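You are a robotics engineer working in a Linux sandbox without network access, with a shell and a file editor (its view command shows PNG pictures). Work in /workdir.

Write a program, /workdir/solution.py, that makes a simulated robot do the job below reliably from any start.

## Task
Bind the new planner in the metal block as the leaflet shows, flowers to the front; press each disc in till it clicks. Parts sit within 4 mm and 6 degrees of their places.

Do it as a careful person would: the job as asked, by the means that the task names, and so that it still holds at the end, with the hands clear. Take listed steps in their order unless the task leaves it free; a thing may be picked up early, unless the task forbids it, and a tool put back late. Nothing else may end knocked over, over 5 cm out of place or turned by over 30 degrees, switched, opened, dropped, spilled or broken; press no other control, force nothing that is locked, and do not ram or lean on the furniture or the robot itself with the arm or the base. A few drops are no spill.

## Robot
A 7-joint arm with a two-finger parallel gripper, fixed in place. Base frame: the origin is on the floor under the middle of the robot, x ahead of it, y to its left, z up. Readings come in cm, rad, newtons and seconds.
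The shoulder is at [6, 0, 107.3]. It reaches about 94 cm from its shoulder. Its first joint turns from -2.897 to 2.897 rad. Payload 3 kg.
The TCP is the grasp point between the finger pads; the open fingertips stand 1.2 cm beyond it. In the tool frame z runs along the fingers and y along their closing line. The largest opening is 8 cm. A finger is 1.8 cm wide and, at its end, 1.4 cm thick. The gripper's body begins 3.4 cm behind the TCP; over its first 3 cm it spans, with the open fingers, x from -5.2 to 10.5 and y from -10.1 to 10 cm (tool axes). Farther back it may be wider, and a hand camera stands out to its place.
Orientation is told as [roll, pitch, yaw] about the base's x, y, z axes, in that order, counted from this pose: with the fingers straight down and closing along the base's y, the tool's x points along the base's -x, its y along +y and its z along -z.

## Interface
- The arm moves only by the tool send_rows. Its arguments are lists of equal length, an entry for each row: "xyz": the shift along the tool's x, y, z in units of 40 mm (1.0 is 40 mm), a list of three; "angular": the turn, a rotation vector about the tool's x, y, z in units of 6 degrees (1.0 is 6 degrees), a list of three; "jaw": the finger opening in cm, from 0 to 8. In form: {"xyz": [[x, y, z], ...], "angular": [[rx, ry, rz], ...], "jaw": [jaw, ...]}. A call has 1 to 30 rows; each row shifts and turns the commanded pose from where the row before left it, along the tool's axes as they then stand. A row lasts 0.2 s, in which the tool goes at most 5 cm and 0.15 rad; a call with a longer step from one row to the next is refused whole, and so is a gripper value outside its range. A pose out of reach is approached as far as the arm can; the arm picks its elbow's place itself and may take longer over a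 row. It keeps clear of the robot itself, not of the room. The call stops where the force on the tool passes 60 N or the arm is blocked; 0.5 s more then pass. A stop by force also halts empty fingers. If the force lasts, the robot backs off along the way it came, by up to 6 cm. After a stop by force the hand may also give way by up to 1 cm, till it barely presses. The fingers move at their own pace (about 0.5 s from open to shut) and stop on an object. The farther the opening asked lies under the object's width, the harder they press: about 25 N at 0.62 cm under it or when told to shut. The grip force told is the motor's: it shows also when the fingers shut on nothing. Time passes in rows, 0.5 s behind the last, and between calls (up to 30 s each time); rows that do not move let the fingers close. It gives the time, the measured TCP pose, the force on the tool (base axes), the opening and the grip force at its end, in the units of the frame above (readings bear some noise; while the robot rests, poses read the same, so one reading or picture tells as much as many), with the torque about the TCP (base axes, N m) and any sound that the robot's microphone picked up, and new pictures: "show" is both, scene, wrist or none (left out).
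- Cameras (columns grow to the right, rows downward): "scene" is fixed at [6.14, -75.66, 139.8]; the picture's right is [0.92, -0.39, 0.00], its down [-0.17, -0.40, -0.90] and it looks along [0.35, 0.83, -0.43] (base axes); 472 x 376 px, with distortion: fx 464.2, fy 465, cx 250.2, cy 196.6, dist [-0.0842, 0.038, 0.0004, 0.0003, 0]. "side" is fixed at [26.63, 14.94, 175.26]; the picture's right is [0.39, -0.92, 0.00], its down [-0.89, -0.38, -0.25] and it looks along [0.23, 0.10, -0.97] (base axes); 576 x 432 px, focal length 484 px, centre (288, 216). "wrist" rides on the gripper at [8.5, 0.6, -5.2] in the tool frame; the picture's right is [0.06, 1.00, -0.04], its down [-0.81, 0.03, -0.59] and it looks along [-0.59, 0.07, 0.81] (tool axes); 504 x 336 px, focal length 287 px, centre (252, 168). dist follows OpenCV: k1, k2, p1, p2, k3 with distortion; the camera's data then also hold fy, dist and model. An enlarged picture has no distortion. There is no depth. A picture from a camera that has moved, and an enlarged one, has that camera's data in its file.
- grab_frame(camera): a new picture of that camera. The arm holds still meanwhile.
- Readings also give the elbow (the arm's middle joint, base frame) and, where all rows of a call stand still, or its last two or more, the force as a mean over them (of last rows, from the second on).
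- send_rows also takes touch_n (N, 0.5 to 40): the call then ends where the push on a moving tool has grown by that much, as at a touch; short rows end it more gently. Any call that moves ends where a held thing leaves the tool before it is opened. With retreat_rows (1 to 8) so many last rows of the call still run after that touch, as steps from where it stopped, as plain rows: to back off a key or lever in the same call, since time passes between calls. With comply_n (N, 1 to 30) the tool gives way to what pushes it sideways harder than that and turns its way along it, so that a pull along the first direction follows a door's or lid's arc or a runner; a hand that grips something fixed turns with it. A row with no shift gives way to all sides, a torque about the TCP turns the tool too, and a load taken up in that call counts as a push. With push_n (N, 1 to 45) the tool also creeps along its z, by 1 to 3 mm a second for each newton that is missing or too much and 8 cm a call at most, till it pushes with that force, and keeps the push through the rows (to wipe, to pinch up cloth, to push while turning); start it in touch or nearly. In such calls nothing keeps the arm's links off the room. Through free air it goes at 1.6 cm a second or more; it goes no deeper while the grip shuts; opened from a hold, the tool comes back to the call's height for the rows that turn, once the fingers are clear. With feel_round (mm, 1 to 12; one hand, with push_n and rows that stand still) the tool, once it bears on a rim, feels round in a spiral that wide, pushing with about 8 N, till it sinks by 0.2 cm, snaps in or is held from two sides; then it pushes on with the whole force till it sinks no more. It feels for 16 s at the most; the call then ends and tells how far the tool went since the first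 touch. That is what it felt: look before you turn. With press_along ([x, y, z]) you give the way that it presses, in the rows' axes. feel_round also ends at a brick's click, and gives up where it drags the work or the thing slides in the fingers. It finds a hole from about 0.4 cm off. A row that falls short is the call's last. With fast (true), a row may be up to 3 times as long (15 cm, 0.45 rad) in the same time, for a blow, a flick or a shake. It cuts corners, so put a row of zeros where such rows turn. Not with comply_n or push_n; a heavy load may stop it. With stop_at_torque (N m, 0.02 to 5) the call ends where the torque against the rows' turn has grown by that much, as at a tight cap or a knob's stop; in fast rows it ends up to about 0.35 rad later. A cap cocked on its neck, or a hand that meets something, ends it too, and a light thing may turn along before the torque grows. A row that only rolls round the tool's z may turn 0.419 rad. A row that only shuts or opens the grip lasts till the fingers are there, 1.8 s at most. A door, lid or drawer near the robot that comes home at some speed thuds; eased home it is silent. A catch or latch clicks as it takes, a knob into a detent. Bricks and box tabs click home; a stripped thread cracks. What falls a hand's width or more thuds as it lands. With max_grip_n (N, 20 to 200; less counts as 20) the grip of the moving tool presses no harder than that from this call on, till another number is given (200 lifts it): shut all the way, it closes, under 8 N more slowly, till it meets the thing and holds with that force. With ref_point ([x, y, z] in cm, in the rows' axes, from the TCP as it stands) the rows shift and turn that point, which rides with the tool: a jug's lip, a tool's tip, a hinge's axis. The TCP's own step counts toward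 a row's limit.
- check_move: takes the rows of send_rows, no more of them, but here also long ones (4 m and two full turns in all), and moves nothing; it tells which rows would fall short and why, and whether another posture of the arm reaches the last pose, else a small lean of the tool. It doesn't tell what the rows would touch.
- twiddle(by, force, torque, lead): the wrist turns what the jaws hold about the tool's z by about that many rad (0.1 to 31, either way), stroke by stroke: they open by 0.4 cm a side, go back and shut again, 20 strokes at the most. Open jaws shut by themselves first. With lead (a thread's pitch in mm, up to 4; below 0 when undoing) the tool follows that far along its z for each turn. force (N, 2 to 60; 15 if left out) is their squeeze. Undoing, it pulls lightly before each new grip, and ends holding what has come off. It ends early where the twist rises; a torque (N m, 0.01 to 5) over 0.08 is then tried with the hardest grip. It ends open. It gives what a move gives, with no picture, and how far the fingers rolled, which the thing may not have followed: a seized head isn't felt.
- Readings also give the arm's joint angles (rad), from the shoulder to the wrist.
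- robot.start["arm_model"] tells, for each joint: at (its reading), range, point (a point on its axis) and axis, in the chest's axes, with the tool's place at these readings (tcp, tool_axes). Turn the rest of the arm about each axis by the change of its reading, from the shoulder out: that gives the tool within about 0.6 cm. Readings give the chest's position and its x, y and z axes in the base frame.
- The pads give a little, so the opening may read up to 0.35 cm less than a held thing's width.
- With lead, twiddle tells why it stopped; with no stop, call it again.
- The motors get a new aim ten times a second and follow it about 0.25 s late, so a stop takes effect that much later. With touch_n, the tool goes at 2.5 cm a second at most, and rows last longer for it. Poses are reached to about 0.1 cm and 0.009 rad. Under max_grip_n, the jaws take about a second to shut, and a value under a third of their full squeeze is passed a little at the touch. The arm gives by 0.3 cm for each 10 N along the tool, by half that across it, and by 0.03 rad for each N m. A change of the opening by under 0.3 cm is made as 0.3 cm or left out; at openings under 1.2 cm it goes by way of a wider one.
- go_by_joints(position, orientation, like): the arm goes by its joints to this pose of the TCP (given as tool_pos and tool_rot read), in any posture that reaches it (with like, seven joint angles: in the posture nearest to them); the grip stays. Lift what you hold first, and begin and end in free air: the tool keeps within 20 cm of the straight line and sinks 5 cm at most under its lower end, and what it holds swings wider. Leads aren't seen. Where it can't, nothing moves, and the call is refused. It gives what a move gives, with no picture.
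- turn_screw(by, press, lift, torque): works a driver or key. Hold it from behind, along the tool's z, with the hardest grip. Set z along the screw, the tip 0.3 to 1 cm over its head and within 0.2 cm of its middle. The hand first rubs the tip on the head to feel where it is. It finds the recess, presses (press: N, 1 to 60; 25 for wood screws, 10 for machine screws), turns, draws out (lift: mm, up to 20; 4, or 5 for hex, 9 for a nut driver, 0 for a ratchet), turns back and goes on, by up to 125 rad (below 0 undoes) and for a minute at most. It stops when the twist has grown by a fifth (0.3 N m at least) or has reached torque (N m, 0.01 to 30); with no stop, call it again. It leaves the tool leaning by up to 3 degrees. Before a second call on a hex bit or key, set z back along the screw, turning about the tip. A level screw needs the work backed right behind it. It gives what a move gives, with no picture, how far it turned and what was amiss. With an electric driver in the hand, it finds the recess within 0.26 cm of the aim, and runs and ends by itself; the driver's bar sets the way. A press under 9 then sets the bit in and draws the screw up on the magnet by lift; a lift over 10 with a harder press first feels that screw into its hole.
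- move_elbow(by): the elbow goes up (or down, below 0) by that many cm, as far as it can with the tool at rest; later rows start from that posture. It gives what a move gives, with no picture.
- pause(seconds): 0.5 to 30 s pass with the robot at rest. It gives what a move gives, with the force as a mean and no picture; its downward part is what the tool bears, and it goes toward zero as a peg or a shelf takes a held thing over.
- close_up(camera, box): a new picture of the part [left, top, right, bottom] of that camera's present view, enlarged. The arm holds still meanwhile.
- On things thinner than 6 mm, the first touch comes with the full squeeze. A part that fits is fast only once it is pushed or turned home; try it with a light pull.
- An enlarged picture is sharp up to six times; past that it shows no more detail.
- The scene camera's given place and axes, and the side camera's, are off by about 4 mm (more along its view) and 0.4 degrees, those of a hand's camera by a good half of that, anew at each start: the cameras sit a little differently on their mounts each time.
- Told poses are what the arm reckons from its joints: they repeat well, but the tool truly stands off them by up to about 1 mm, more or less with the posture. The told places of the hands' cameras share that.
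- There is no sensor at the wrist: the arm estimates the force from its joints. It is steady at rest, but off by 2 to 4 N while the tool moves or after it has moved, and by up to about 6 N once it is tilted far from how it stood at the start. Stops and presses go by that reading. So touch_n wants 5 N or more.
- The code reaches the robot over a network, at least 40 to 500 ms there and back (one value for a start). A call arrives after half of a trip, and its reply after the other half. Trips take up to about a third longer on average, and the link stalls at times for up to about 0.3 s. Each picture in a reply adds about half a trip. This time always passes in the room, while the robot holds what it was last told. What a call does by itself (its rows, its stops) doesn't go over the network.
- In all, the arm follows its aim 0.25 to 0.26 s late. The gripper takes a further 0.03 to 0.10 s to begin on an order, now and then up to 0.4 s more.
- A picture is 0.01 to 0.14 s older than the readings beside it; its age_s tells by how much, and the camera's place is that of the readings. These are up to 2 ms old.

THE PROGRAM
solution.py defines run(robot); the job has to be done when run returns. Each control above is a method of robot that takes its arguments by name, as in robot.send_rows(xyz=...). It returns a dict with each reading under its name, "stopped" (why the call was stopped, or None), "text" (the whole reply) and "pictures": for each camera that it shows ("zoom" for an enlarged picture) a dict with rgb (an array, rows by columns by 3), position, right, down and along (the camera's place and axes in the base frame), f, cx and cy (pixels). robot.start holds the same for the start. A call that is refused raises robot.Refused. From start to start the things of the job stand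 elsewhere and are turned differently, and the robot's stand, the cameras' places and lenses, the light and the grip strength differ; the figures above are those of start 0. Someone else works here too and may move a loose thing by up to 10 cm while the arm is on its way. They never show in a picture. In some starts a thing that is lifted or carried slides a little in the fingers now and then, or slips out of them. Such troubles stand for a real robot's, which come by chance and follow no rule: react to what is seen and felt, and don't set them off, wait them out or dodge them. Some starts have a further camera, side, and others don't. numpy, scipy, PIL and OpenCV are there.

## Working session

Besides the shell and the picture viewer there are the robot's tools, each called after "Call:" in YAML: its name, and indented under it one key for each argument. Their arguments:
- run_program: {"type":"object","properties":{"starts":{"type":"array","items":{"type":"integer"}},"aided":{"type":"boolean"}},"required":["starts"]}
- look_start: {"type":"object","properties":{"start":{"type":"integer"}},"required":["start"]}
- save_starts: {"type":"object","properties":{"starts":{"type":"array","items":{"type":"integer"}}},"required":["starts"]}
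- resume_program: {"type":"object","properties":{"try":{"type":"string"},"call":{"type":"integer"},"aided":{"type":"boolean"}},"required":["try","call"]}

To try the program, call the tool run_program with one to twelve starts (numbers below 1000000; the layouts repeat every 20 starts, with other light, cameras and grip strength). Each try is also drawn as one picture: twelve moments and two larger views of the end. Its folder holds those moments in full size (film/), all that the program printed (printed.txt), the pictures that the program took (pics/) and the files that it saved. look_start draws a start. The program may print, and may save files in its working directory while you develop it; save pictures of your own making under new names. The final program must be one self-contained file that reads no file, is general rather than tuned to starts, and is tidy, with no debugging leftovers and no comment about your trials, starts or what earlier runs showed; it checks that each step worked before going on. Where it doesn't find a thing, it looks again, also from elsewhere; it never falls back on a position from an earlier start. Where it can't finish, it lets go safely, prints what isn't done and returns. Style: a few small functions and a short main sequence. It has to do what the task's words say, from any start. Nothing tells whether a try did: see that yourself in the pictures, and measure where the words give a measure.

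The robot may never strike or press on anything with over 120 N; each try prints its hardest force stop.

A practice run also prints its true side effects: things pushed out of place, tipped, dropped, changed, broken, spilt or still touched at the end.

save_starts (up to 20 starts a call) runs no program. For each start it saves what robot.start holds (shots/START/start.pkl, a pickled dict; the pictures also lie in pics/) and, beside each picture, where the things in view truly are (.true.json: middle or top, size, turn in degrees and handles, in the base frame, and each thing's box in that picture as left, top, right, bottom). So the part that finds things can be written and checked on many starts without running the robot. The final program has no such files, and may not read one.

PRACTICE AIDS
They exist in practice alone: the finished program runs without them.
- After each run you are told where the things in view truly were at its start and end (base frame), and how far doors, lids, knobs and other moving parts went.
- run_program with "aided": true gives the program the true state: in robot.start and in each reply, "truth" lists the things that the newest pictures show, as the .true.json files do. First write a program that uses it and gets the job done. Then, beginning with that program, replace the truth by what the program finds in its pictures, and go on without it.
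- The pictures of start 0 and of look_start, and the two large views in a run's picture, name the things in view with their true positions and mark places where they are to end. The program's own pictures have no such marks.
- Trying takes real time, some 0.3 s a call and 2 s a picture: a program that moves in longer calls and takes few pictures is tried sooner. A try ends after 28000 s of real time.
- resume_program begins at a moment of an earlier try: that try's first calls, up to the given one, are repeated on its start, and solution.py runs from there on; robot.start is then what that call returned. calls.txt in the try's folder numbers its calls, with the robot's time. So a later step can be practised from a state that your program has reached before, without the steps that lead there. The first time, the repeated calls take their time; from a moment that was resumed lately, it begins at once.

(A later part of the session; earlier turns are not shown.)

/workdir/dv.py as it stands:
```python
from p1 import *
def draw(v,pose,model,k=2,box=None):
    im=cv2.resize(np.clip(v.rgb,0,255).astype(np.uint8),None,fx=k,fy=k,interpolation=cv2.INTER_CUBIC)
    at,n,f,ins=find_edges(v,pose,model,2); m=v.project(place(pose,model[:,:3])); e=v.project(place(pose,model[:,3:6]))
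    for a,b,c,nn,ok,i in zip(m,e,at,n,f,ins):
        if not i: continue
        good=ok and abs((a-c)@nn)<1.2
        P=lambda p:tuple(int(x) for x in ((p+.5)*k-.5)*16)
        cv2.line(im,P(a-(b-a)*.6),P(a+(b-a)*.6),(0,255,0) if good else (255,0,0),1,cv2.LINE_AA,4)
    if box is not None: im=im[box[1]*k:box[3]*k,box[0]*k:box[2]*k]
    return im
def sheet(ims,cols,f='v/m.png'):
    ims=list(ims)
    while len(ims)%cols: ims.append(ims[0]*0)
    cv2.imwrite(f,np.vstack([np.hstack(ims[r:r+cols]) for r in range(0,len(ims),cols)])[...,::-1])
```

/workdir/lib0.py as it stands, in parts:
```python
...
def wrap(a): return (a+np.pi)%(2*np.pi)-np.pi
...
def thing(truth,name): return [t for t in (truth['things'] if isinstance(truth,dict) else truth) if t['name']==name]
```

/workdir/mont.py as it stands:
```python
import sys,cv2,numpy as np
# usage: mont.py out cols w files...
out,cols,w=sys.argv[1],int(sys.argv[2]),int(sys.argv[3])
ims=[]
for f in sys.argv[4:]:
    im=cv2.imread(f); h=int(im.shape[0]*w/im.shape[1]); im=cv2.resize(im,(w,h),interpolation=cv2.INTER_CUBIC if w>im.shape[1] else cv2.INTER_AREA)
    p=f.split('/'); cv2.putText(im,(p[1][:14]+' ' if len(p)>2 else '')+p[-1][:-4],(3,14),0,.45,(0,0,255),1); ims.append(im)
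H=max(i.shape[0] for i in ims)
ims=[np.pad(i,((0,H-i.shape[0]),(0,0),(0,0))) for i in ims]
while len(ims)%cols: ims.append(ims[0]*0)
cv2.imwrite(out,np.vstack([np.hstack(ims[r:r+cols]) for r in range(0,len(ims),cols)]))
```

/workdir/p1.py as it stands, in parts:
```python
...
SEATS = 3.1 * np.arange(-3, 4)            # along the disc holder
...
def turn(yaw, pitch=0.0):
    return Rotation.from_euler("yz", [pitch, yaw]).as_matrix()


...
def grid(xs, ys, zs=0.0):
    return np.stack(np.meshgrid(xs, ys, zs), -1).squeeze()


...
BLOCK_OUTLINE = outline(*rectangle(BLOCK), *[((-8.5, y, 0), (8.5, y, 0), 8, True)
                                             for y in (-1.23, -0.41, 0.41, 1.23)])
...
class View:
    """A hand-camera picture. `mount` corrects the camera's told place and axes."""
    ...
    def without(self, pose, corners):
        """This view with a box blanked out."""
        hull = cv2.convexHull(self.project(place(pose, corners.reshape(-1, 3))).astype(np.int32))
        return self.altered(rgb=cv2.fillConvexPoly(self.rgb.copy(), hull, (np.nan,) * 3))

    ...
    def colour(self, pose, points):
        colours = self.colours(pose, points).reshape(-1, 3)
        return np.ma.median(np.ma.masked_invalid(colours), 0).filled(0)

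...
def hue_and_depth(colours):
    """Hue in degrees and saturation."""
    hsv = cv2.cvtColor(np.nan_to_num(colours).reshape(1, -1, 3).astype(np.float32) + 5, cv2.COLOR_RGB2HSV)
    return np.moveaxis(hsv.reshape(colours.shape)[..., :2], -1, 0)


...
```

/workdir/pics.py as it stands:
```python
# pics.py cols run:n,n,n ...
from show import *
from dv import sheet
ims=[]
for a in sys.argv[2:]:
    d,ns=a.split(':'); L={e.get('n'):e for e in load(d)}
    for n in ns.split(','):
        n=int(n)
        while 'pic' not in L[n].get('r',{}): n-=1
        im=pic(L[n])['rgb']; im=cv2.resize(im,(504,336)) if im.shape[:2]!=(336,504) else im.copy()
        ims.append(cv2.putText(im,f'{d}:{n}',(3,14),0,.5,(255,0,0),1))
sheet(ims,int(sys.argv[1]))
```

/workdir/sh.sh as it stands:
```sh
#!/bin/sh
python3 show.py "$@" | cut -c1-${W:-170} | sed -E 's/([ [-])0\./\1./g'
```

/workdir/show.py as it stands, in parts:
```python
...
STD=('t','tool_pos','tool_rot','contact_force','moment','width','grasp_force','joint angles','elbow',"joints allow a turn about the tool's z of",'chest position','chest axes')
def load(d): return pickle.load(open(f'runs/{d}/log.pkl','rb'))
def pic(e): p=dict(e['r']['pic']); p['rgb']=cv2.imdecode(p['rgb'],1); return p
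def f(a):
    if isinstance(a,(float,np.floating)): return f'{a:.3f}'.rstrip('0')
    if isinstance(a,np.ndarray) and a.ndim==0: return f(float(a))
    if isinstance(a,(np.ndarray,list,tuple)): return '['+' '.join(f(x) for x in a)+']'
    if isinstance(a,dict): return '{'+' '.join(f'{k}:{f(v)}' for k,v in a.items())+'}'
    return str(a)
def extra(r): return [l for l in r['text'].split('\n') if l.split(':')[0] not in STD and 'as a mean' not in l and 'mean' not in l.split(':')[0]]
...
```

View /workdir/v/m.png

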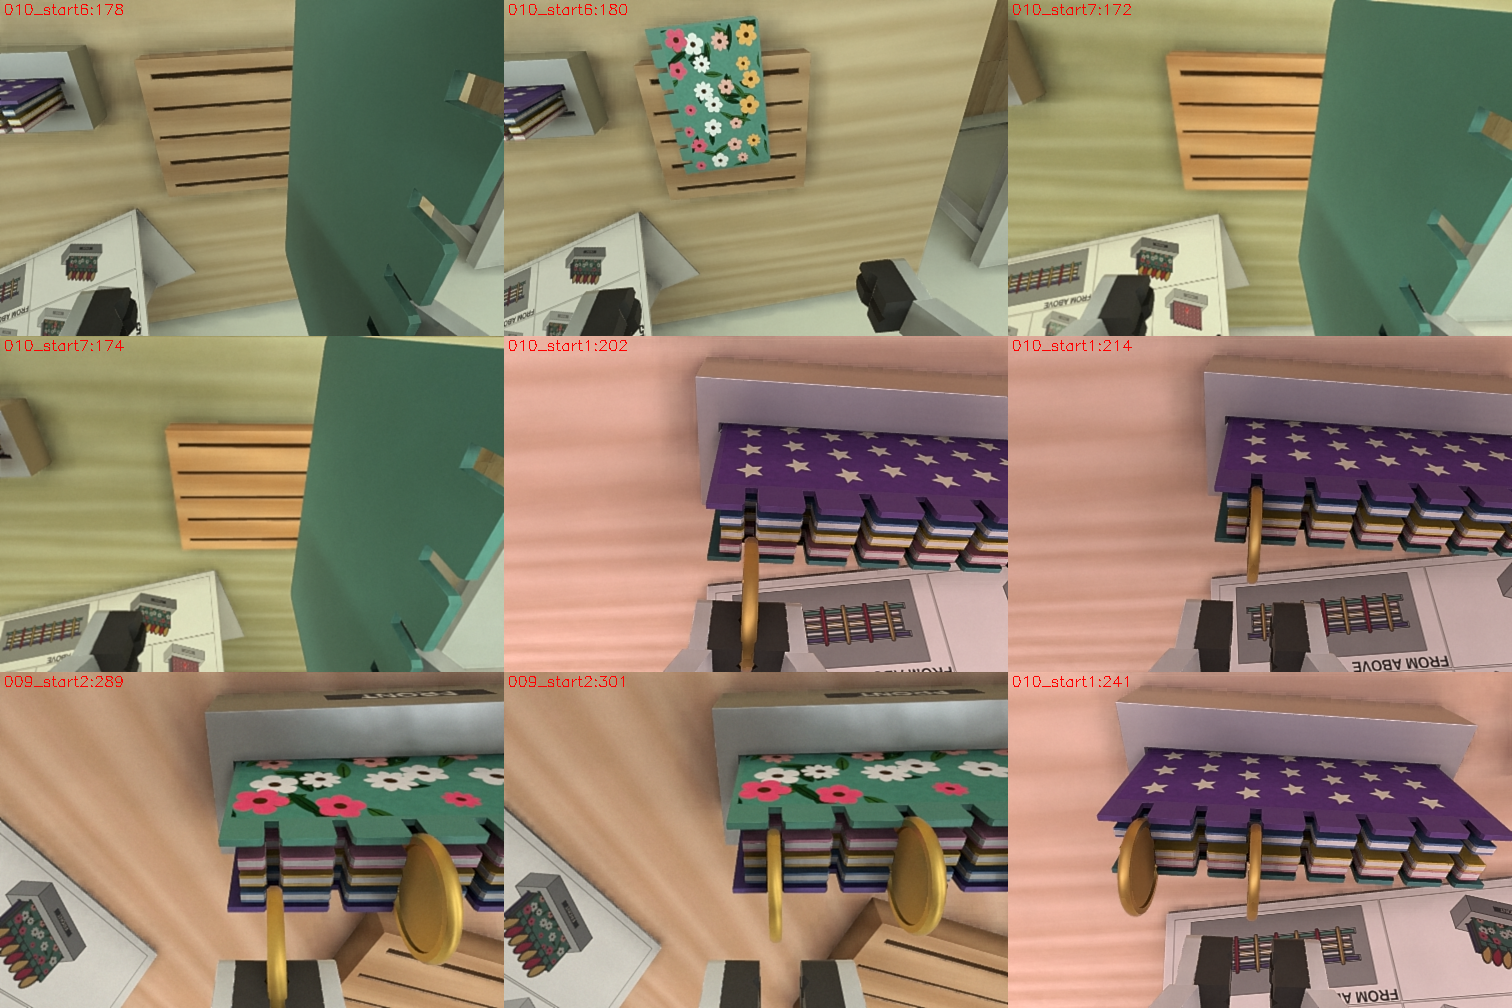

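```bash
cd /workdir && cat > t7.py <<'EOF'
from show import *
from lib0 import thing
for d in ['009_start2','010_start6','010_start7','010_start8','010_start9']:
    L=[e for e in load(d) if e['kind']=='send_rows']
    for i,e in enumerate(L):
        if e['kw'].get('touch_n')==25:
            print(d,e['n'],*[f"| F{x['r']['contact_force']} M{x['r']['moment']} w{x['r']['width']} g{x['r']['grasp_force']}" for x in L[i-1:i+2]])
from p1 import turn
for d in ['010_start1','009_start2']:
    L=load(d); blk=[e['args'][2] for e in L if e['kind']=='note' and e['args'][0]=='block'][-1]; prev=None
    for e in L:
        if e['kind']=='send_rows' and 'heard' in e['r']['text']: print('   ',e['n'],[l for l in extra(e['r']) if 'heard' in l],e['r']['contact_force'])
        if e['kind']=='grab_frame':
            D=[((np.array(t['centre'])-blk[:3])@turn(blk[3])).round(1) for t in thing(e['r']['truth'],'binding disc')]
            D=f(sorted([list(x) for x in D if 7<x[2]<10.2 and abs(x[1])<4]))
            if D!=prev and D!='[]': print(e['n'],D); prev=D
EOF
python3 t7.py; ./sh.sh 010_start9 305 314 full
```

```text
009_start2 67 | F[1.6, 0.7, 1.2] M[0.03, 0.18, 0.01] w0.53 g67.4 | F[1.0, 5.1, 1.9] M[0.25, 0.07, 0.05] w0.53 g67.0 | F[-0.3, -0.1, 0.5] M[-0.06, 0.08, -0.05] w1.82 g0.0
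009_start2 165 | F[0.1, 2.9, 0.4] M[0.34, -0.03, 0.04] w0.29 g66.7 | F[2.3, -2.3, 1.0] M[-0.35, 0.35, 0.04] w0.29 g67.0 | F[0.7, -0.4, 1.2] M[0.02, 0.26, 0.08] w1.79 g0.1
010_start6 68 | F[0.6, -0.2, 1.4] M[0.03, -0.17, 0.06] w0.49 g29.2 | F[2.4, -0.3, 1.1] M[0.04, -0.33, -0.12] w0.49 g28.9 | F[0.8, -0.8, 1.5] M[0.12, -0.23, -0.09] w1.79 g0.0
010_start6 174 | F[1.7, -3.2, 0.9] M[0.33, -0.26, 0.16] w0.26 g28.8 | F[-0.2, -0.1, 0.0] M[0.07, -0.03, 0.02] w0.26 g29.3 | F[2.3, -2.2, 0.7] M[0.08, -0.13, 0.01] w1.8 g0.1
010_start7 101 | F[-3.4, -0.3, -1.4] M[-0.14, 0.12, -0.05] w0.25 g23.9 | F[1.3, 3.7, 1.4] M[0.38, -0.17, -0.01] w0.28 g24.0 | F[-0.7, 0.8, 0.2] M[0.11, 0.08, -0.15] w1.77 g0.0
010_start7 168 | F[1.1, 3.4, 0.5] M[-0.06, -0.14, 0.16] w0.23 g24.0 | F[-2.2, 1.0, -0.2] M[-0.43, -0.11, -0.06] w0.23 g24.2 | F[2.0, 1.5, -0.2] M[-0.19, -0.15, -0.05] w1.79 g0.2
010_start8 103 | F[1.7, -2.4, 1.3] M[0.07, 0.06, 0.02] w0.51 g32.3 | F[1.1, 0.8, 2.2] M[0.22, -0.13, 0.08] w0.51 g31.8 | F[0.4, 0.4, 0.9] M[-0.1, 0.05, 0.03] w1.79 g0.0
010_start8 205 | F[-0.6, -1.5, 1.7] M[-0.23, 0.26, -0.08] w0.23 g32.0 | F[-2.4, -3.5, -0.8] M[-0.14, -0.13, -0.02] w0.23 g32.3 | F[0.5, -0.7, -1.3] M[-0.14, -0.03, 0.0] w1.76 g0.0
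010_start9 98 | F[-0.1, 2.6, 0.7] M[-0.31, -0.08, 0.15] w0.27 g44.7 | F[2.2, 1.5, -0.9] M[0.0, -0.26, -0.03] w0.27 g44.9 | F[-1.1, 1.1, 0.2] M[-0.08, -0.12, 0.06] w1.76 g0.0
010_start9 177 | F[2.0, 2.4, 1.3] M[-0.18, -0.16, 0.03] w0.27 g44.9 | F[-3.6, 1.8, -0.8] M[-0.26, -0.05, 0.03] w0.27 g45.2 | F[-1.1, 2.4, -0.9] M[-0.18, -0.19, 0.05] w1.76 g0.0
    211 ['heard: snap'] [0.7, 1.4, 20.2]
214 [[-7.2 -0.3 8.5]]
    238 ['heard: snap'] [-2.2, -3.0, 21.5]
241 [[-7.2 -0.3 8.5] [-2.4 -0.4 8.5]]
277 [[-7.2 -0.3 8.5] [-2.4 -0.4 8.5] [2.4 0.6 8.5]]
311 [[-7.2 -0.3 8.5] [-2.4 -0.4 8.5] [2.5 0.6 8.5]]
    336 ['heard: snap'] [0.4, -1.1, 20.7]
339 [[-7.2 -0.3 8.5] [-4.9 -0.4 8.5] [-2.4 -0.3 8.5] [2.5 0.6 8.5]]
369 [[-7.2 -0.3 8.5] [-4.9 -0.4 8.5] [-2.4 -0.4 8.5] [0.1 1.2 8.5] [2.5 0.6 8.5]]
401 [[-7.2 -0.3 8.5] [-4.9 -0.4 8.5] [-2.4 -0.4 8.5] [0.1 1.2 8.5] [2.5 0.4 8.5] [5. 1. 8.5]]
    221 ['heard: snap'] [1.5, 0.4, 2.2]
224 [[-8.1 0.1 9.3]]
    241 ['heard: snap'] [0.9, 0.0, 1.8]
244 [[-8.1 0.1 9.3] [-2.7 0. 9.3]]
    268 ['heard: snap'] [-0.5, 1.0, 1.7]
271 [[-8.1 0.1 9.3] [-2.8 0.1 9.3] [2.6 -0. 9.3]]
301 [[-8. -0. 9.3] [-2.7 0. 9.3] [2.6 -0. 9.3] [8.1 0.4 9.3]]
    319 ['heard: snap'] [-0.2, 1.3, 1.5]
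322 [[-8.1 0.1 9.3] [-5.4 0. 9.3] [-2.7 0. 9.3] [2.6 -0. 9.3] [8.1 0.4 9.3]]
    338 ['heard: snap'] [0.7, 0.4, 1.4]
341 [[-8.1 0.2 9.3] [-5.4 0.1 9.3] [-2.7 0.1 9.3] [-0. 0.1 9.3] [2.7 0.1 9.3] [8. 0.7 9.3]]
    365 ['heard: snap'] [0.2, 0.1, 0.7]
368 [[-8.1 0.1 9.3] [-5.3 0.1 9.3] [-2.7 0. 9.3] [-0. 0.1 9.3] [2.6 -0. 9.3] [5.3 0. 9.3] [8. 0.7 9.3]]
305   > 490.5 [77.13, 2.05, 102.05] [.0, .0, .162] F [.8, 2.3, -1.2] w 1.76 []
306   > 492.4 [77.16, 1.97, 81.93] [-.002, -.002, .166] F [-.7, 3.4, -.8] w 1.76 []
307    grab_frame
307 pre disc .914 [-.007 .059 .]
308   > 494.1 [77.08, 2.0, 79.8] [-.002, -.004, .157] F [-.2, 2.5, -.9] w 1.76 []
309   > 495.9 [77.08, 2.06, 77.31] [-.002, -.004, .157] F [-.7, 1.1, -.4] w 1.76 []
310   > 497.0 [77.04, 1.9, 77.36] [.005, .0, .166] F [-.2, 1.7, -.8] w 1.76 []
311   > 498.0 [77.14, 1.99, 77.35] [.005, .0, .166] F [-.7, 2.0, -.5] w 1.76 []
311 settled [-.058 .016 .006] -.005
312   > 499.1 [77.09, 1.97, 77.29] [.007, .002, .157] F [-.4, 1.6, -.8] w .51 ['stops so far: 1, the hardest at 88 N', 'stopped in row 1: the force on the tool pass
313    grab_frame
314   > 501.2 [77.12, 1.95, 80.36] [-.004, -.004, .157] F [.3, 1.5, -.4] w .35 ['stops so far: 1, the hardest at 88 N']
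```

```bash
cd /workdir
./sh.sh 010_start4 80 92 full; for i in 3 4 5 8 9; do ./sh.sh 010_start$i | grep "touch \|push" | grep -v '>' | awk '{printf "%s %s %s %s| ",substr($2,1,1),substr($3,1,1),$6,$9}'; echo; done; python3 pics.py 3 010_start4:83,86,89 009_start0:328,332,351
```

```text
80   > 140.0 [24.08, 65.52, 84.6] [.002, .007, 1.438] F [-1.2, -.6, -.3] w 2.41 []
81   > 141.1 [24.14, 65.54, 84.73] [.002, .005, 1.448] F [-1.3, -.4, -1.4] w 2.41 []
81 settled [.004 -.005 -.08] -.004
82   > 142.6 [24.13, 65.54, 84.72] [.002, .007, 1.447] F [-.1, 2.1, -1.3] w .5 []
83    grab_frame
83 shut .676 [.18 -.027 .534 -.002 -.036 .985] [.027 -. -10.89]
84   > 144.8 [24.2, 65.52, 88.29] [.004, -.004, 1.438] F [.4, .4, -2.1] w .5 []
85   > 146.2 [24.05, 65.58, 100.92] [.0, -.002, 1.44] F [1.5, .2, -.5] w .0 ['stopped in row 4: the held thing left the tool; the commanded pose is now the measured 
86    grab_frame
86 LOST
87   > 148.5 [24.06, 65.56, 102.25] [.002, .002, 1.438] F [-.4, -.5, -1.1] w 7.96 []
88   > 152.1 [10.27, 67.23, 105.21] [.002, -.004, -.135] F [-.7, -.3, -2.4] w 7.96 []
89    grab_frame
89 page front cover .688 .895 156.702 .369 [16.674 66.452 86.06 -1.692 . .985]
89 page pink section .671 .921 5.368 .338 [19.705 66.082 85.322 -1.693 . .985]
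89 page blue section .619 .763 223.683 .385 [23.686 65.489 85.287 -1.693 . .985]
89 page yellow section .576 .921 52.061 .688 [8.415 67.468 85.357 -1.69 . .985]
90   > 155.9 [17.69, 66.26, 102.21] [.0, .005, -.117] F [-.3, -.6, .3] w 7.96 []
91   > 157.3 [17.8, 66.29, 96.34] [.002, -.005, -.119] F [-.7, -.6, -.2] w 7.96 []
92    grab_frame
92 face .921 [24.099 65.483 85.274 -1.691 . .985]
92 flowers .444
t T .099] -.3]| t T -.001] -.8]| t T .089] .6]| t T .089] 1.]| t T .069] 2.3]| t T .079] 1.9]| t T .079] 2.]| 
t T .095] .7]| t T .075] 2.5]| t T .105] .4]| t T .125] 1.7]| t F .055] .6]| p F .055] 3.]| p F .055] 7.9]| p T .075] 12.7]| t T .495] .2]| t T .045] .9]| 
t T .03] 1.]| t T .07] 1.6]| t T .12] 1.7]| t T .14] .9]| t T .06] -.2]| t T .05] .5]| t T .08] .8]| 
t T -.018] 1.1]| t T .002] 1.4]| t T -.028] 1.8]| t T -.008] 1.6]| t T .002] .4]| t T .022] .3]| t T .032] 2.7]| 
t T -.012] -1.3]| t T .058] 2.2]| t F .068] 1.1]| p F .058] 4.2]| p F .058] 5.]| p F .058] 8.7]| p F .058] 10.1]| p T .058] 12.7]| t T -.032] .4]| t T .048] -.4]| t T -.012] .6]| t T .058] .9]| 
```

View /workdir/v/m.png

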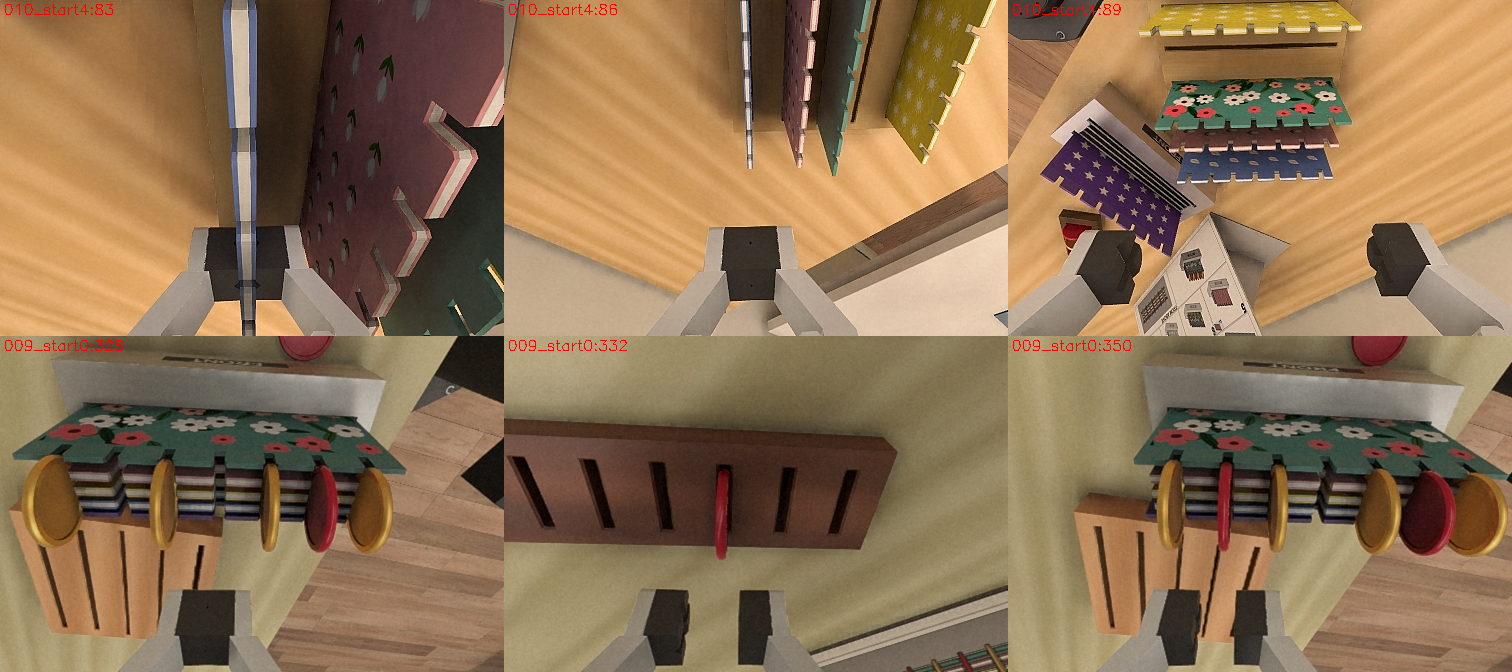

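```bash
cd /workdir && cp solution.py keep.py && cat p1.py p2.py > solution.py && cat >> solution.py <<'EOF'
def note(*a): pass
def run(robot):
    robot.close_up(camera='wrist',box=[0,200,200,336])
    robot.close_up(camera='wrist',box=[300,150,504,336])
    pic=robot.grab_frame(camera='scene')['pictures']['scene']
    d=np.array(robot.start['tool_pos'])-pic['position']; z=d@pic['along']
    u,v=pic['cx']+pic['f']*(d@pic['right'])/z,pic['cy']+pic['f']*(d@pic['down'])/z
    robot.close_up(camera='scene',box=[u-54,v-30,u+54,v+42])
EOF
```

```text
(no output)
```

Call:
resume_program:
  try: "010_start7"
  call: 171
  aided: true

```text
start 7: the program ran to its end; ended at 287 s after 4 calls; force stops 0; side effects: bind front is still touched; picture: runs/011_start7/film.png
truly, at the start (base frame, cm): binding block middle [20.1, 47.7, 75.5], turned 142.0 degrees; front cover middle [-3.7, 77.3, 79.5], turned -40.0 degrees; pink section middle [1.2, 83.1, 79.2], turned 140.0 degrees; yellow section middle [-1.3, 80.2, 79.2], turned 140.0 degrees; blue section middle [-8.5, 71.6, 79.2], turned 140.0 degrees; back cover middle [-6.2, 74.4, 79.5], turned -40.0 degrees; binding disc middle [41.9, 31.0, 75.7], turned 102.0 degrees; binding disc middle [39.6, 42.4, 75.7], turned -78.0 degrees; binding disc middle [41.3, 33.8, 75.7], turned 102.0 degrees; binding disc middle [39.0, 45.2, 75.7], turned 102.0 degrees; binding disc middle [40.7, 36.7, 75.7], turned 104.0 degrees; binding disc middle [40.2, 39.5, 75.7], turned -78.0 degrees; binding disc middle [38.4, 48.1, 75.7], turned -78.0 degrees; disc rack middle [40.2, 39.5, 74.0], turned -78.0 degrees
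truly, at the end (base frame, cm): binding block middle [20.1, 47.7, 75.5], turned 142.0 degrees; front cover middle [-11.1, 74.3, 101.2], turned -129.0 degrees; pink section middle [20.5, 48.3, 79.8], turned 142.0 degrees; yellow section middle [20.1, 47.7, 79.8], turned 142.0 degrees; blue section middle [19.6, 47.0, 79.8], turned 142.0 degrees; back cover middle [19.2, 46.5, 79.5], turned -38.0 degrees; binding disc middle [41.9, 31.0, 75.7], turned 102.0 degrees; binding disc middle [39.6, 42.4, 75.7], turned -78.0 degrees; binding disc middle [41.3, 33.8, 75.7], turned 102.0 degrees; binding disc middle [39.0, 45.2, 75.7], turned 102.0 degrees; binding disc middle [40.7, 36.7, 75.7], turned 104.0 degrees; binding disc middle [40.2, 39.5, 75.7], turned -78.0 degrees; binding disc middle [38.4, 48.1, 75.7], turned -78.0 degrees; page rack middle [-3.6, 77.3, 74.7], turned -39.0 degrees
```

```bash
cd /workdir && ls runs/011_start7/pics | tail; python3 mont.py v/m.png 3 560 $(ls runs/011_start7/pics/*zoom*.png)
```

```text
207_zoom.json
207_zoom.png
208_zoom.json
208_zoom.png
209_scene.json
209_scene.png
210_zoom.json
210_zoom.png
```

View /workdir/v/m.png

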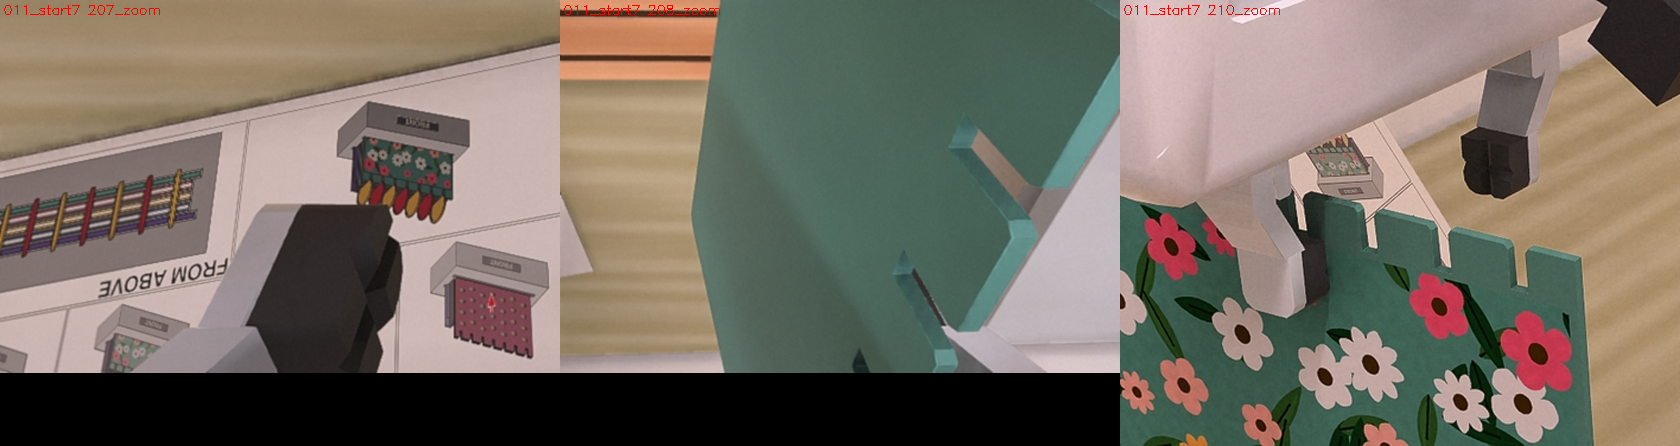

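```bash
cd /workdir && cat > st.py <<'EOF'
from show import *
import glob,os
def runs(pat): return sorted([d[5:] for p in pat.split(',') for d in glob.glob(f'runs/{p}*') if os.path.exists(d+'/log.pkl')],key=lambda d:(d[:3],int(d.split('start')[1])))
def notes(L,key): return [e['args'][1:] for e in L if e['kind']=='note' and e['args'][0]==key]
def g(x): return f(np.round(x,2)).replace('0.','.') if np.max(np.abs(x))<10 else f(np.round(x,1))
EOF
python3 - <<'EOF'
from st import *
from p1 import *
for d in runs('009,010'):
    L=load(d); b=notes(L,'block')[-1][1]
    print(d[4:],'face',*[g(a[0]) for a in notes(L,'face')],'edge',*[g(a[0]) for a in notes(L,'edge')],'fl',g(notes(L,'flowers')[-1][0]),'after',*[g([a[0],a[1][2]-b[2]-8*b[5]]) for a in notes(L,'after')])
    print('    ',*[g(a[0])+('!'+g(a[1][:2]) if np.abs(a[1]).max()>.1 else '') for a in notes(L,'check block')])
EOF
python3 pics.py 3 009_start0:53,194,197,204 010_start3:53,194 010_start9:53 010_start5:53,170
```

```text
start0 face .84 .95 1. 1. .87 .89 edge .82 .59 .61 .52 .79 .76 fl .47 after [.91 .05] [.78 .04] [.81 .03] [.87 .05] [.44 .08]
     .55 .65 .55 .6 .55 .6 .5 .55 . .6![-.65 .01] .85 1. 1. 1. .8 1.
start2 face .84 .97 .89 .87 .89 edge .76 .6 .67 .63 .87 fl .42 after [.96 .05] [.67 .07] [.79 .06] [.81 .06] [.81 .04]
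     1. .55 1. .6 1. 1. . .6 . .5 .85 .95 .8 .75 .85 .85 .75
start1 face .95 .87 .92 .97 .87 edge .81 .59 .67 .56 .85 fl .41 after [.96 .08] [.67 .08] [.83 .08] [.72 .1] [.85 .06]
     .55![.12 .] . .55 .55 1. .7 .5 .6 . . .85 1. 1. .8 .95 1. .8
start3 face .82 .87 .82 .84 .92 edge .68 .68 .62 .67 .84 fl .42 after [.83 .09] [.79 .04] [.88 .09] [.83 .02] [.57 .07]
     .65 . 1. .6 .6 .6 .6 .65 .6 . .9 1. 1. .8 1. 1. 1.
start4 face .87 .95 .92 .97 .97 .82 edge .87 .66 .74 .66 .74 .74 fl .43 after [.96 .03] [.82 .04] [.84 .08] [.8 .01] [.66 .04]
     1. .5 .9 .55 .45 1. . .55 . .55 .25 .85 .9 .8 .95 .75 .75
start5 face .89 .87 .92 .92 .87 edge .84 .65 .6 .62 .8 fl .45 after [.79 .05] [.63 .07] [.64 .04] [.67 .08] [.87 .05]
     .65 . .65 .55 .65 .6 .6 .65 . . .8 1. .8 .8 1. .95 .8
start6 face .92 .79 .97 .89 edge .76 .5 .69 .63 fl .54 after [.85 .14] [.74 .07] [.92 .1] [.92 .09]
     1. .6 1.![-.1 -.04] .65 .6 1. . .65
start7 face .89 .95 .92 .84 edge .52 .66 .8 .45 fl .66 after [.85 .06] [.81 .05] [.83 .06] [.88 .07]
     .65 . .7![-.12 -.01] 1. 1. .95 .6 .65
start8 face .79 .82 .84 .95 .89 edge .68 .61 .45 .68 .74 fl .45 after [.96 .02] [.66 .07] [.68 .05] [.74 .08] [.86 .09]
     .9 .5 .85 .5 .45 1. . .55 . .55 .25 .4 .45 .45 .35 .6 .45
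start9 face .84 .95 .92 .87 .87 edge .74 .61 .74 .74 .81 fl .4 after [.91 .05] [.81 .08] [.81 .06] [.78 .05] [.54 .22]
     .55 . .95 .75 .55 .55 .55![.11 .04] .6 .2 .65 .75 1. 1. .9 .8 1. 1.
```

View /workdir/v/m.png

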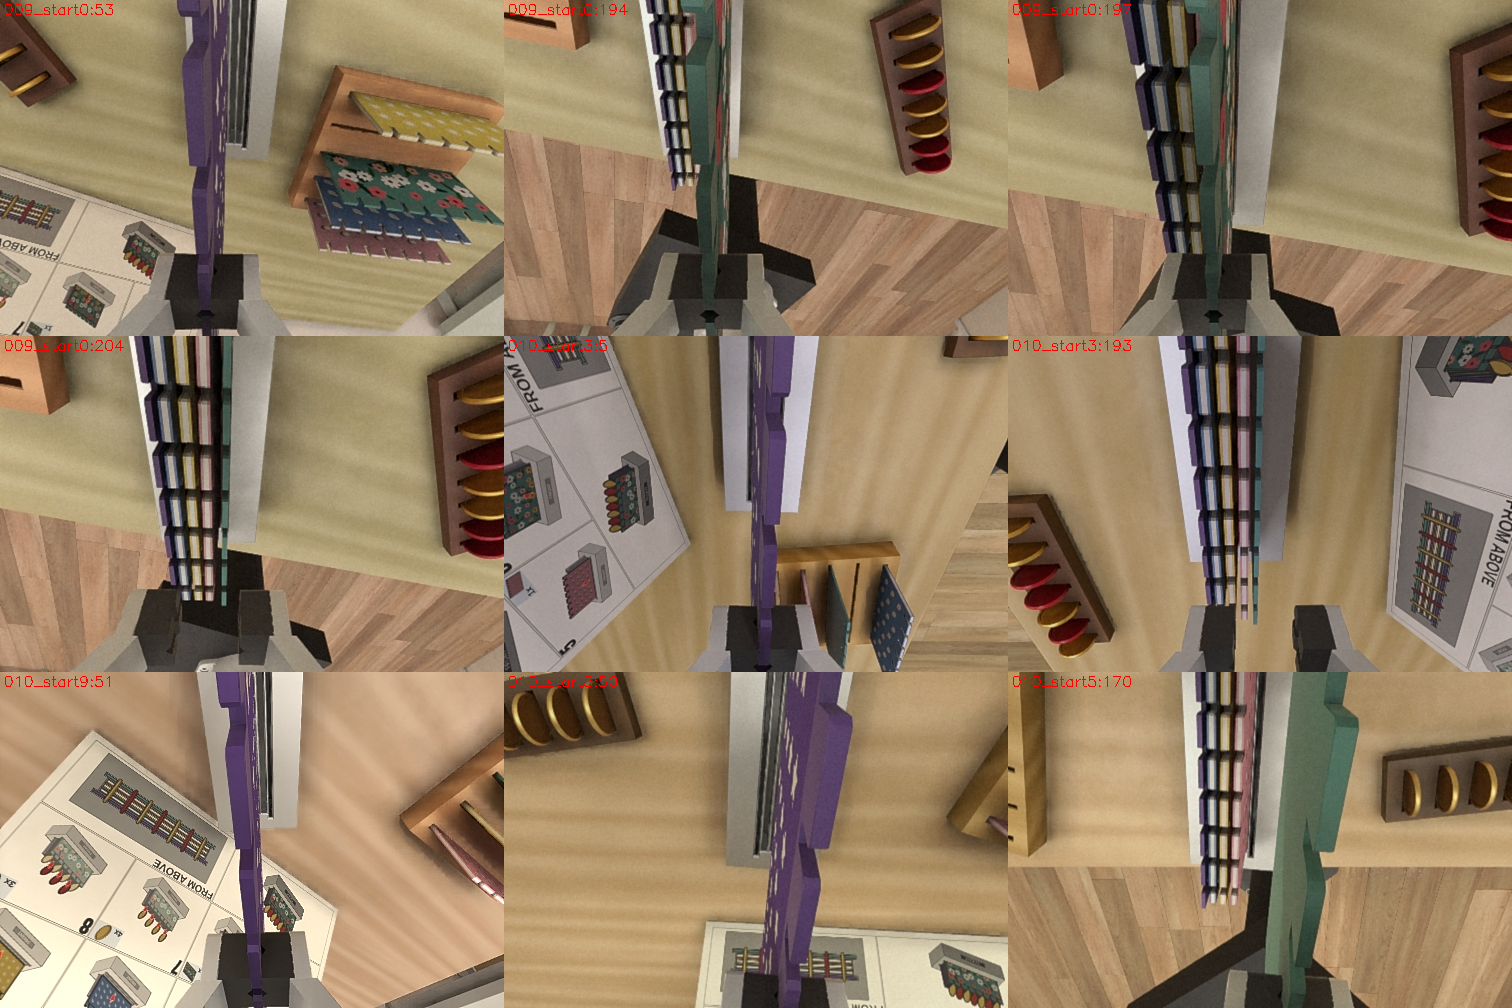

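```bash
cd /workdir && cat >> st.py <<'EOF'
from dv import *
def walk(d,key):
    """yields (n, view, last send_rows reply, note args, block, truth) at each note `key`"""
    L=load(d); b=notes(L,'block')[-1]; block=b[1].copy(); block[3]+=np.pi*(b[3][1]<b[3][-1]); w=notes(L,'white'); w=w[-1][0] if w else 1.
    for e in L:
        if e['kind']=='send_rows': r=e['r']
        if e['kind']=='grab_frame': p=e
        if e['kind']=='note' and e['args'][0]==key: yield p['n'],View(pic(p),b[2].copy(),w),r,e['args'][1:],block,p['r'].get('truth')
EOF
python3 - <<'EOF'
from st import *
ims=[]
for d,ks in (('010_start8',(10,11,14)),('010_start4',(10,)),('010_start9',(10,8))):
    W=list(walk(d,'check block'))
    for k in ks:
        n,v,r,a,b,T=W[k]; v=v.without(b,grid([-9.8,9.8],[-2,2],[0,8.3]))
        ims.append(draw(v,b,BLOCK_OUTLINE,1)); print(n,f(a))
sheet(ims,3)
EOF
```

```text
253 [0.25 [-0.008 -0. 0.] -0.004]
273 [0.4 [0.004 -0.013 0.01] 0.002]
332 [0.35 [-0.005 -0.016 0.] -0.001]
247 [0.25 [-0.046 -0. 0.] -0.002]
228 [0.75 [0.008 -0.077 0.] 0.]
198 [0.2 [0. 0.031 -0.] 0.002]/workdir/dv.py:3: RuntimeWarning: invalid value encountered in cast
  im=cv2.resize(np.clip(v.rgb,0,255).astype(np.uint8),None,fx=k,fy=k,interpolation=cv2.INTER_CUBIC)
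```

View /workdir/v/m.png

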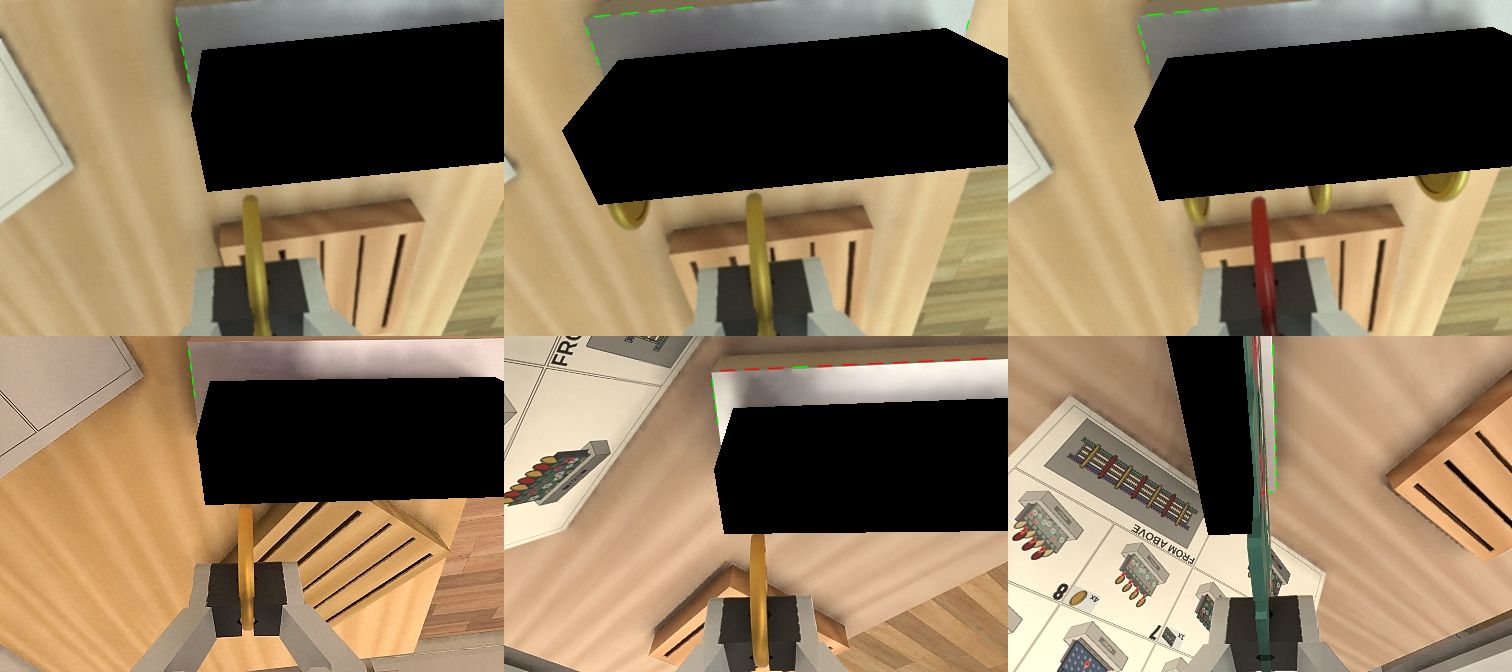

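```bash
cd /workdir && python3 - <<'EOF'
from st import *
from lib0 import thing
L=load('010_start1')
print([ {k:v for k,v in e['r'].items() if k not in('text','truth')} for e in L if e['kind']=='send_rows' and 'heard' in e['r']['text']][0])
# occupancy / colour features from the top view of the holder and from the pre-disc views
a=np.radians(np.arange(-50,51,10))
for d in runs('009,010'):
    L=load(d); H=notes(L,'holder')
    if not H: continue
    h=H[0][1]; b=notes(L,'block')[-1]
    i=[k for k,e in enumerate(L) if e['kind']=='note' and e['args'][0]=='holder'][0]
    P=[e for e in L[:i] if e['kind']=='grab_frame']
    grey=np.array([View(pic(p),b[2]).colour(b[1],grid(np.arange(-9,10),[-3.2,3.2])) for p in P[4:10]]); w=np.median(grey/grey.mean(1,keepdims=True),0)
    for p in P[-2:]:
        v=View(pic(p),b[2],w); wood=v.colour(h,grid(SEATS,[-2.7]))
        C=np.array([v.colour(h,np.c_[a*0+x,2.15*np.sin(a),.9+2.15*np.cos(a)]) for x in SEATS]); hue,dep=hue_and_depth(C)
        print(d,wood.round(),wrap(hue,360).astype(int),(C[:,0]/wood[0]).round(1))
EOF
```

```text
{'stopped': None, 't': 276.3, 'tool_pos': [58.36, 28.67, 88.11], 'tool_rot': [0.002, -0.011, 0.403], 'contact_force': [0.7, 1.4, 20.2], 'moment': [-0.41, -0.26, 0.06], 'width': 0.33, 'grasp_force': 54.9, 'joint angles': [0.115, 0.436, 0.394, 2.046, -0.255, 0.696, 0.267], 'elbow': [25.72, 5.51, 132.7], "joints allow a turn about the tool's z of": [2.618, -4.363], 'chest position': [-0.05, -0.01, 107.3], 'chest axes': [[1.0, 0.0, 0.0004], [0.0, 1.0, 0.0002], [-0.0004, -0.0002, 1.0]], 'heard': 'snap'}
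009_start0 [100.  73.  65.] [38 38 -5 35 38 -6 -5] [1.6 1.6 1.5 1.7 1.6 1.5 1.5]
009_start0 [81. 55. 46.] [38 39 -4 37 36 -2 -4] [1.9 1.9 1.7 1.9 1.9 1.7 1.9]
009_start2 [93. 71. 62.] [39 38 41 40 -5 -5 -5] [2.  2.1 2.  2.1 1.9 1.9 1.9]
009_start2 [87. 62. 50.] [40 39 38 39 -4 -2 -2] [2.1 2.2 2.1 2.1 2.  2.1 2.1]
010_start1 [101.  83.  78.] [40 39 -7 40 -6 -7 38] [1.6 1.5 1.4 1.5 1.4 1.4 1.4]
010_start1 [71. 53. 44.] [38 36 -4 33 -5 -3 39] [2.  2.  1.8 2.  1.9 1.8 2.1]
010_start3 [112.  90.  73.] [40 40 -2 -2 40 -2 42] [1.6 1.5 1.4 1.5 1.5 1.4 1.6]
010_start3 [87. 62. 41.] [39 38  0  0 39 -1 38] [1.7 1.7 1.6 1.5 1.7 1.6 1.7]
010_start4 [101.  83.  68.] [-6 38 -6 41 40 38 -5] [1.8 2.  1.8 1.8 1.9 1.9 1.8]
010_start4 [82. 64. 44.] [-3 40 -2 40 39 36 -6] [2.2 2.4 2.2 2.4 2.3 2.3 2.2]
010_start5 [104.  67.  57.] [39 38 38 38 -4 -5 -5] [1.5 1.5 1.5 1.6 1.4 1.4 1.4]
010_start5 [80. 59. 43.] [37 35 32 32 -2 -1 -6] [2.1 1.9 2.  2.  1.8 1.7 1.8]
010_start8 [118.  93.  83.] [ 2 43  1 42 42  3 42] [1.4 1.5 1.4 1.5 1.5 1.4 1.5]
010_start8 [103.  71.  61.] [ 3 42  3 42 43  3 42] [1.5 1.7 1.5 1.7 1.7 1.5 1.7]
010_start9 [100.  74.  64.] [36 36 -8 37 -7 36 -6] [1.9 1.9 1.7 1.9 1.8 1.9 1.8]
010_start9 [90. 63. 52.] [ 31  30 -10  31  -8  34 -10] [1.7 1.8 1.7 1.9 1.8 1.9 1.9]
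```

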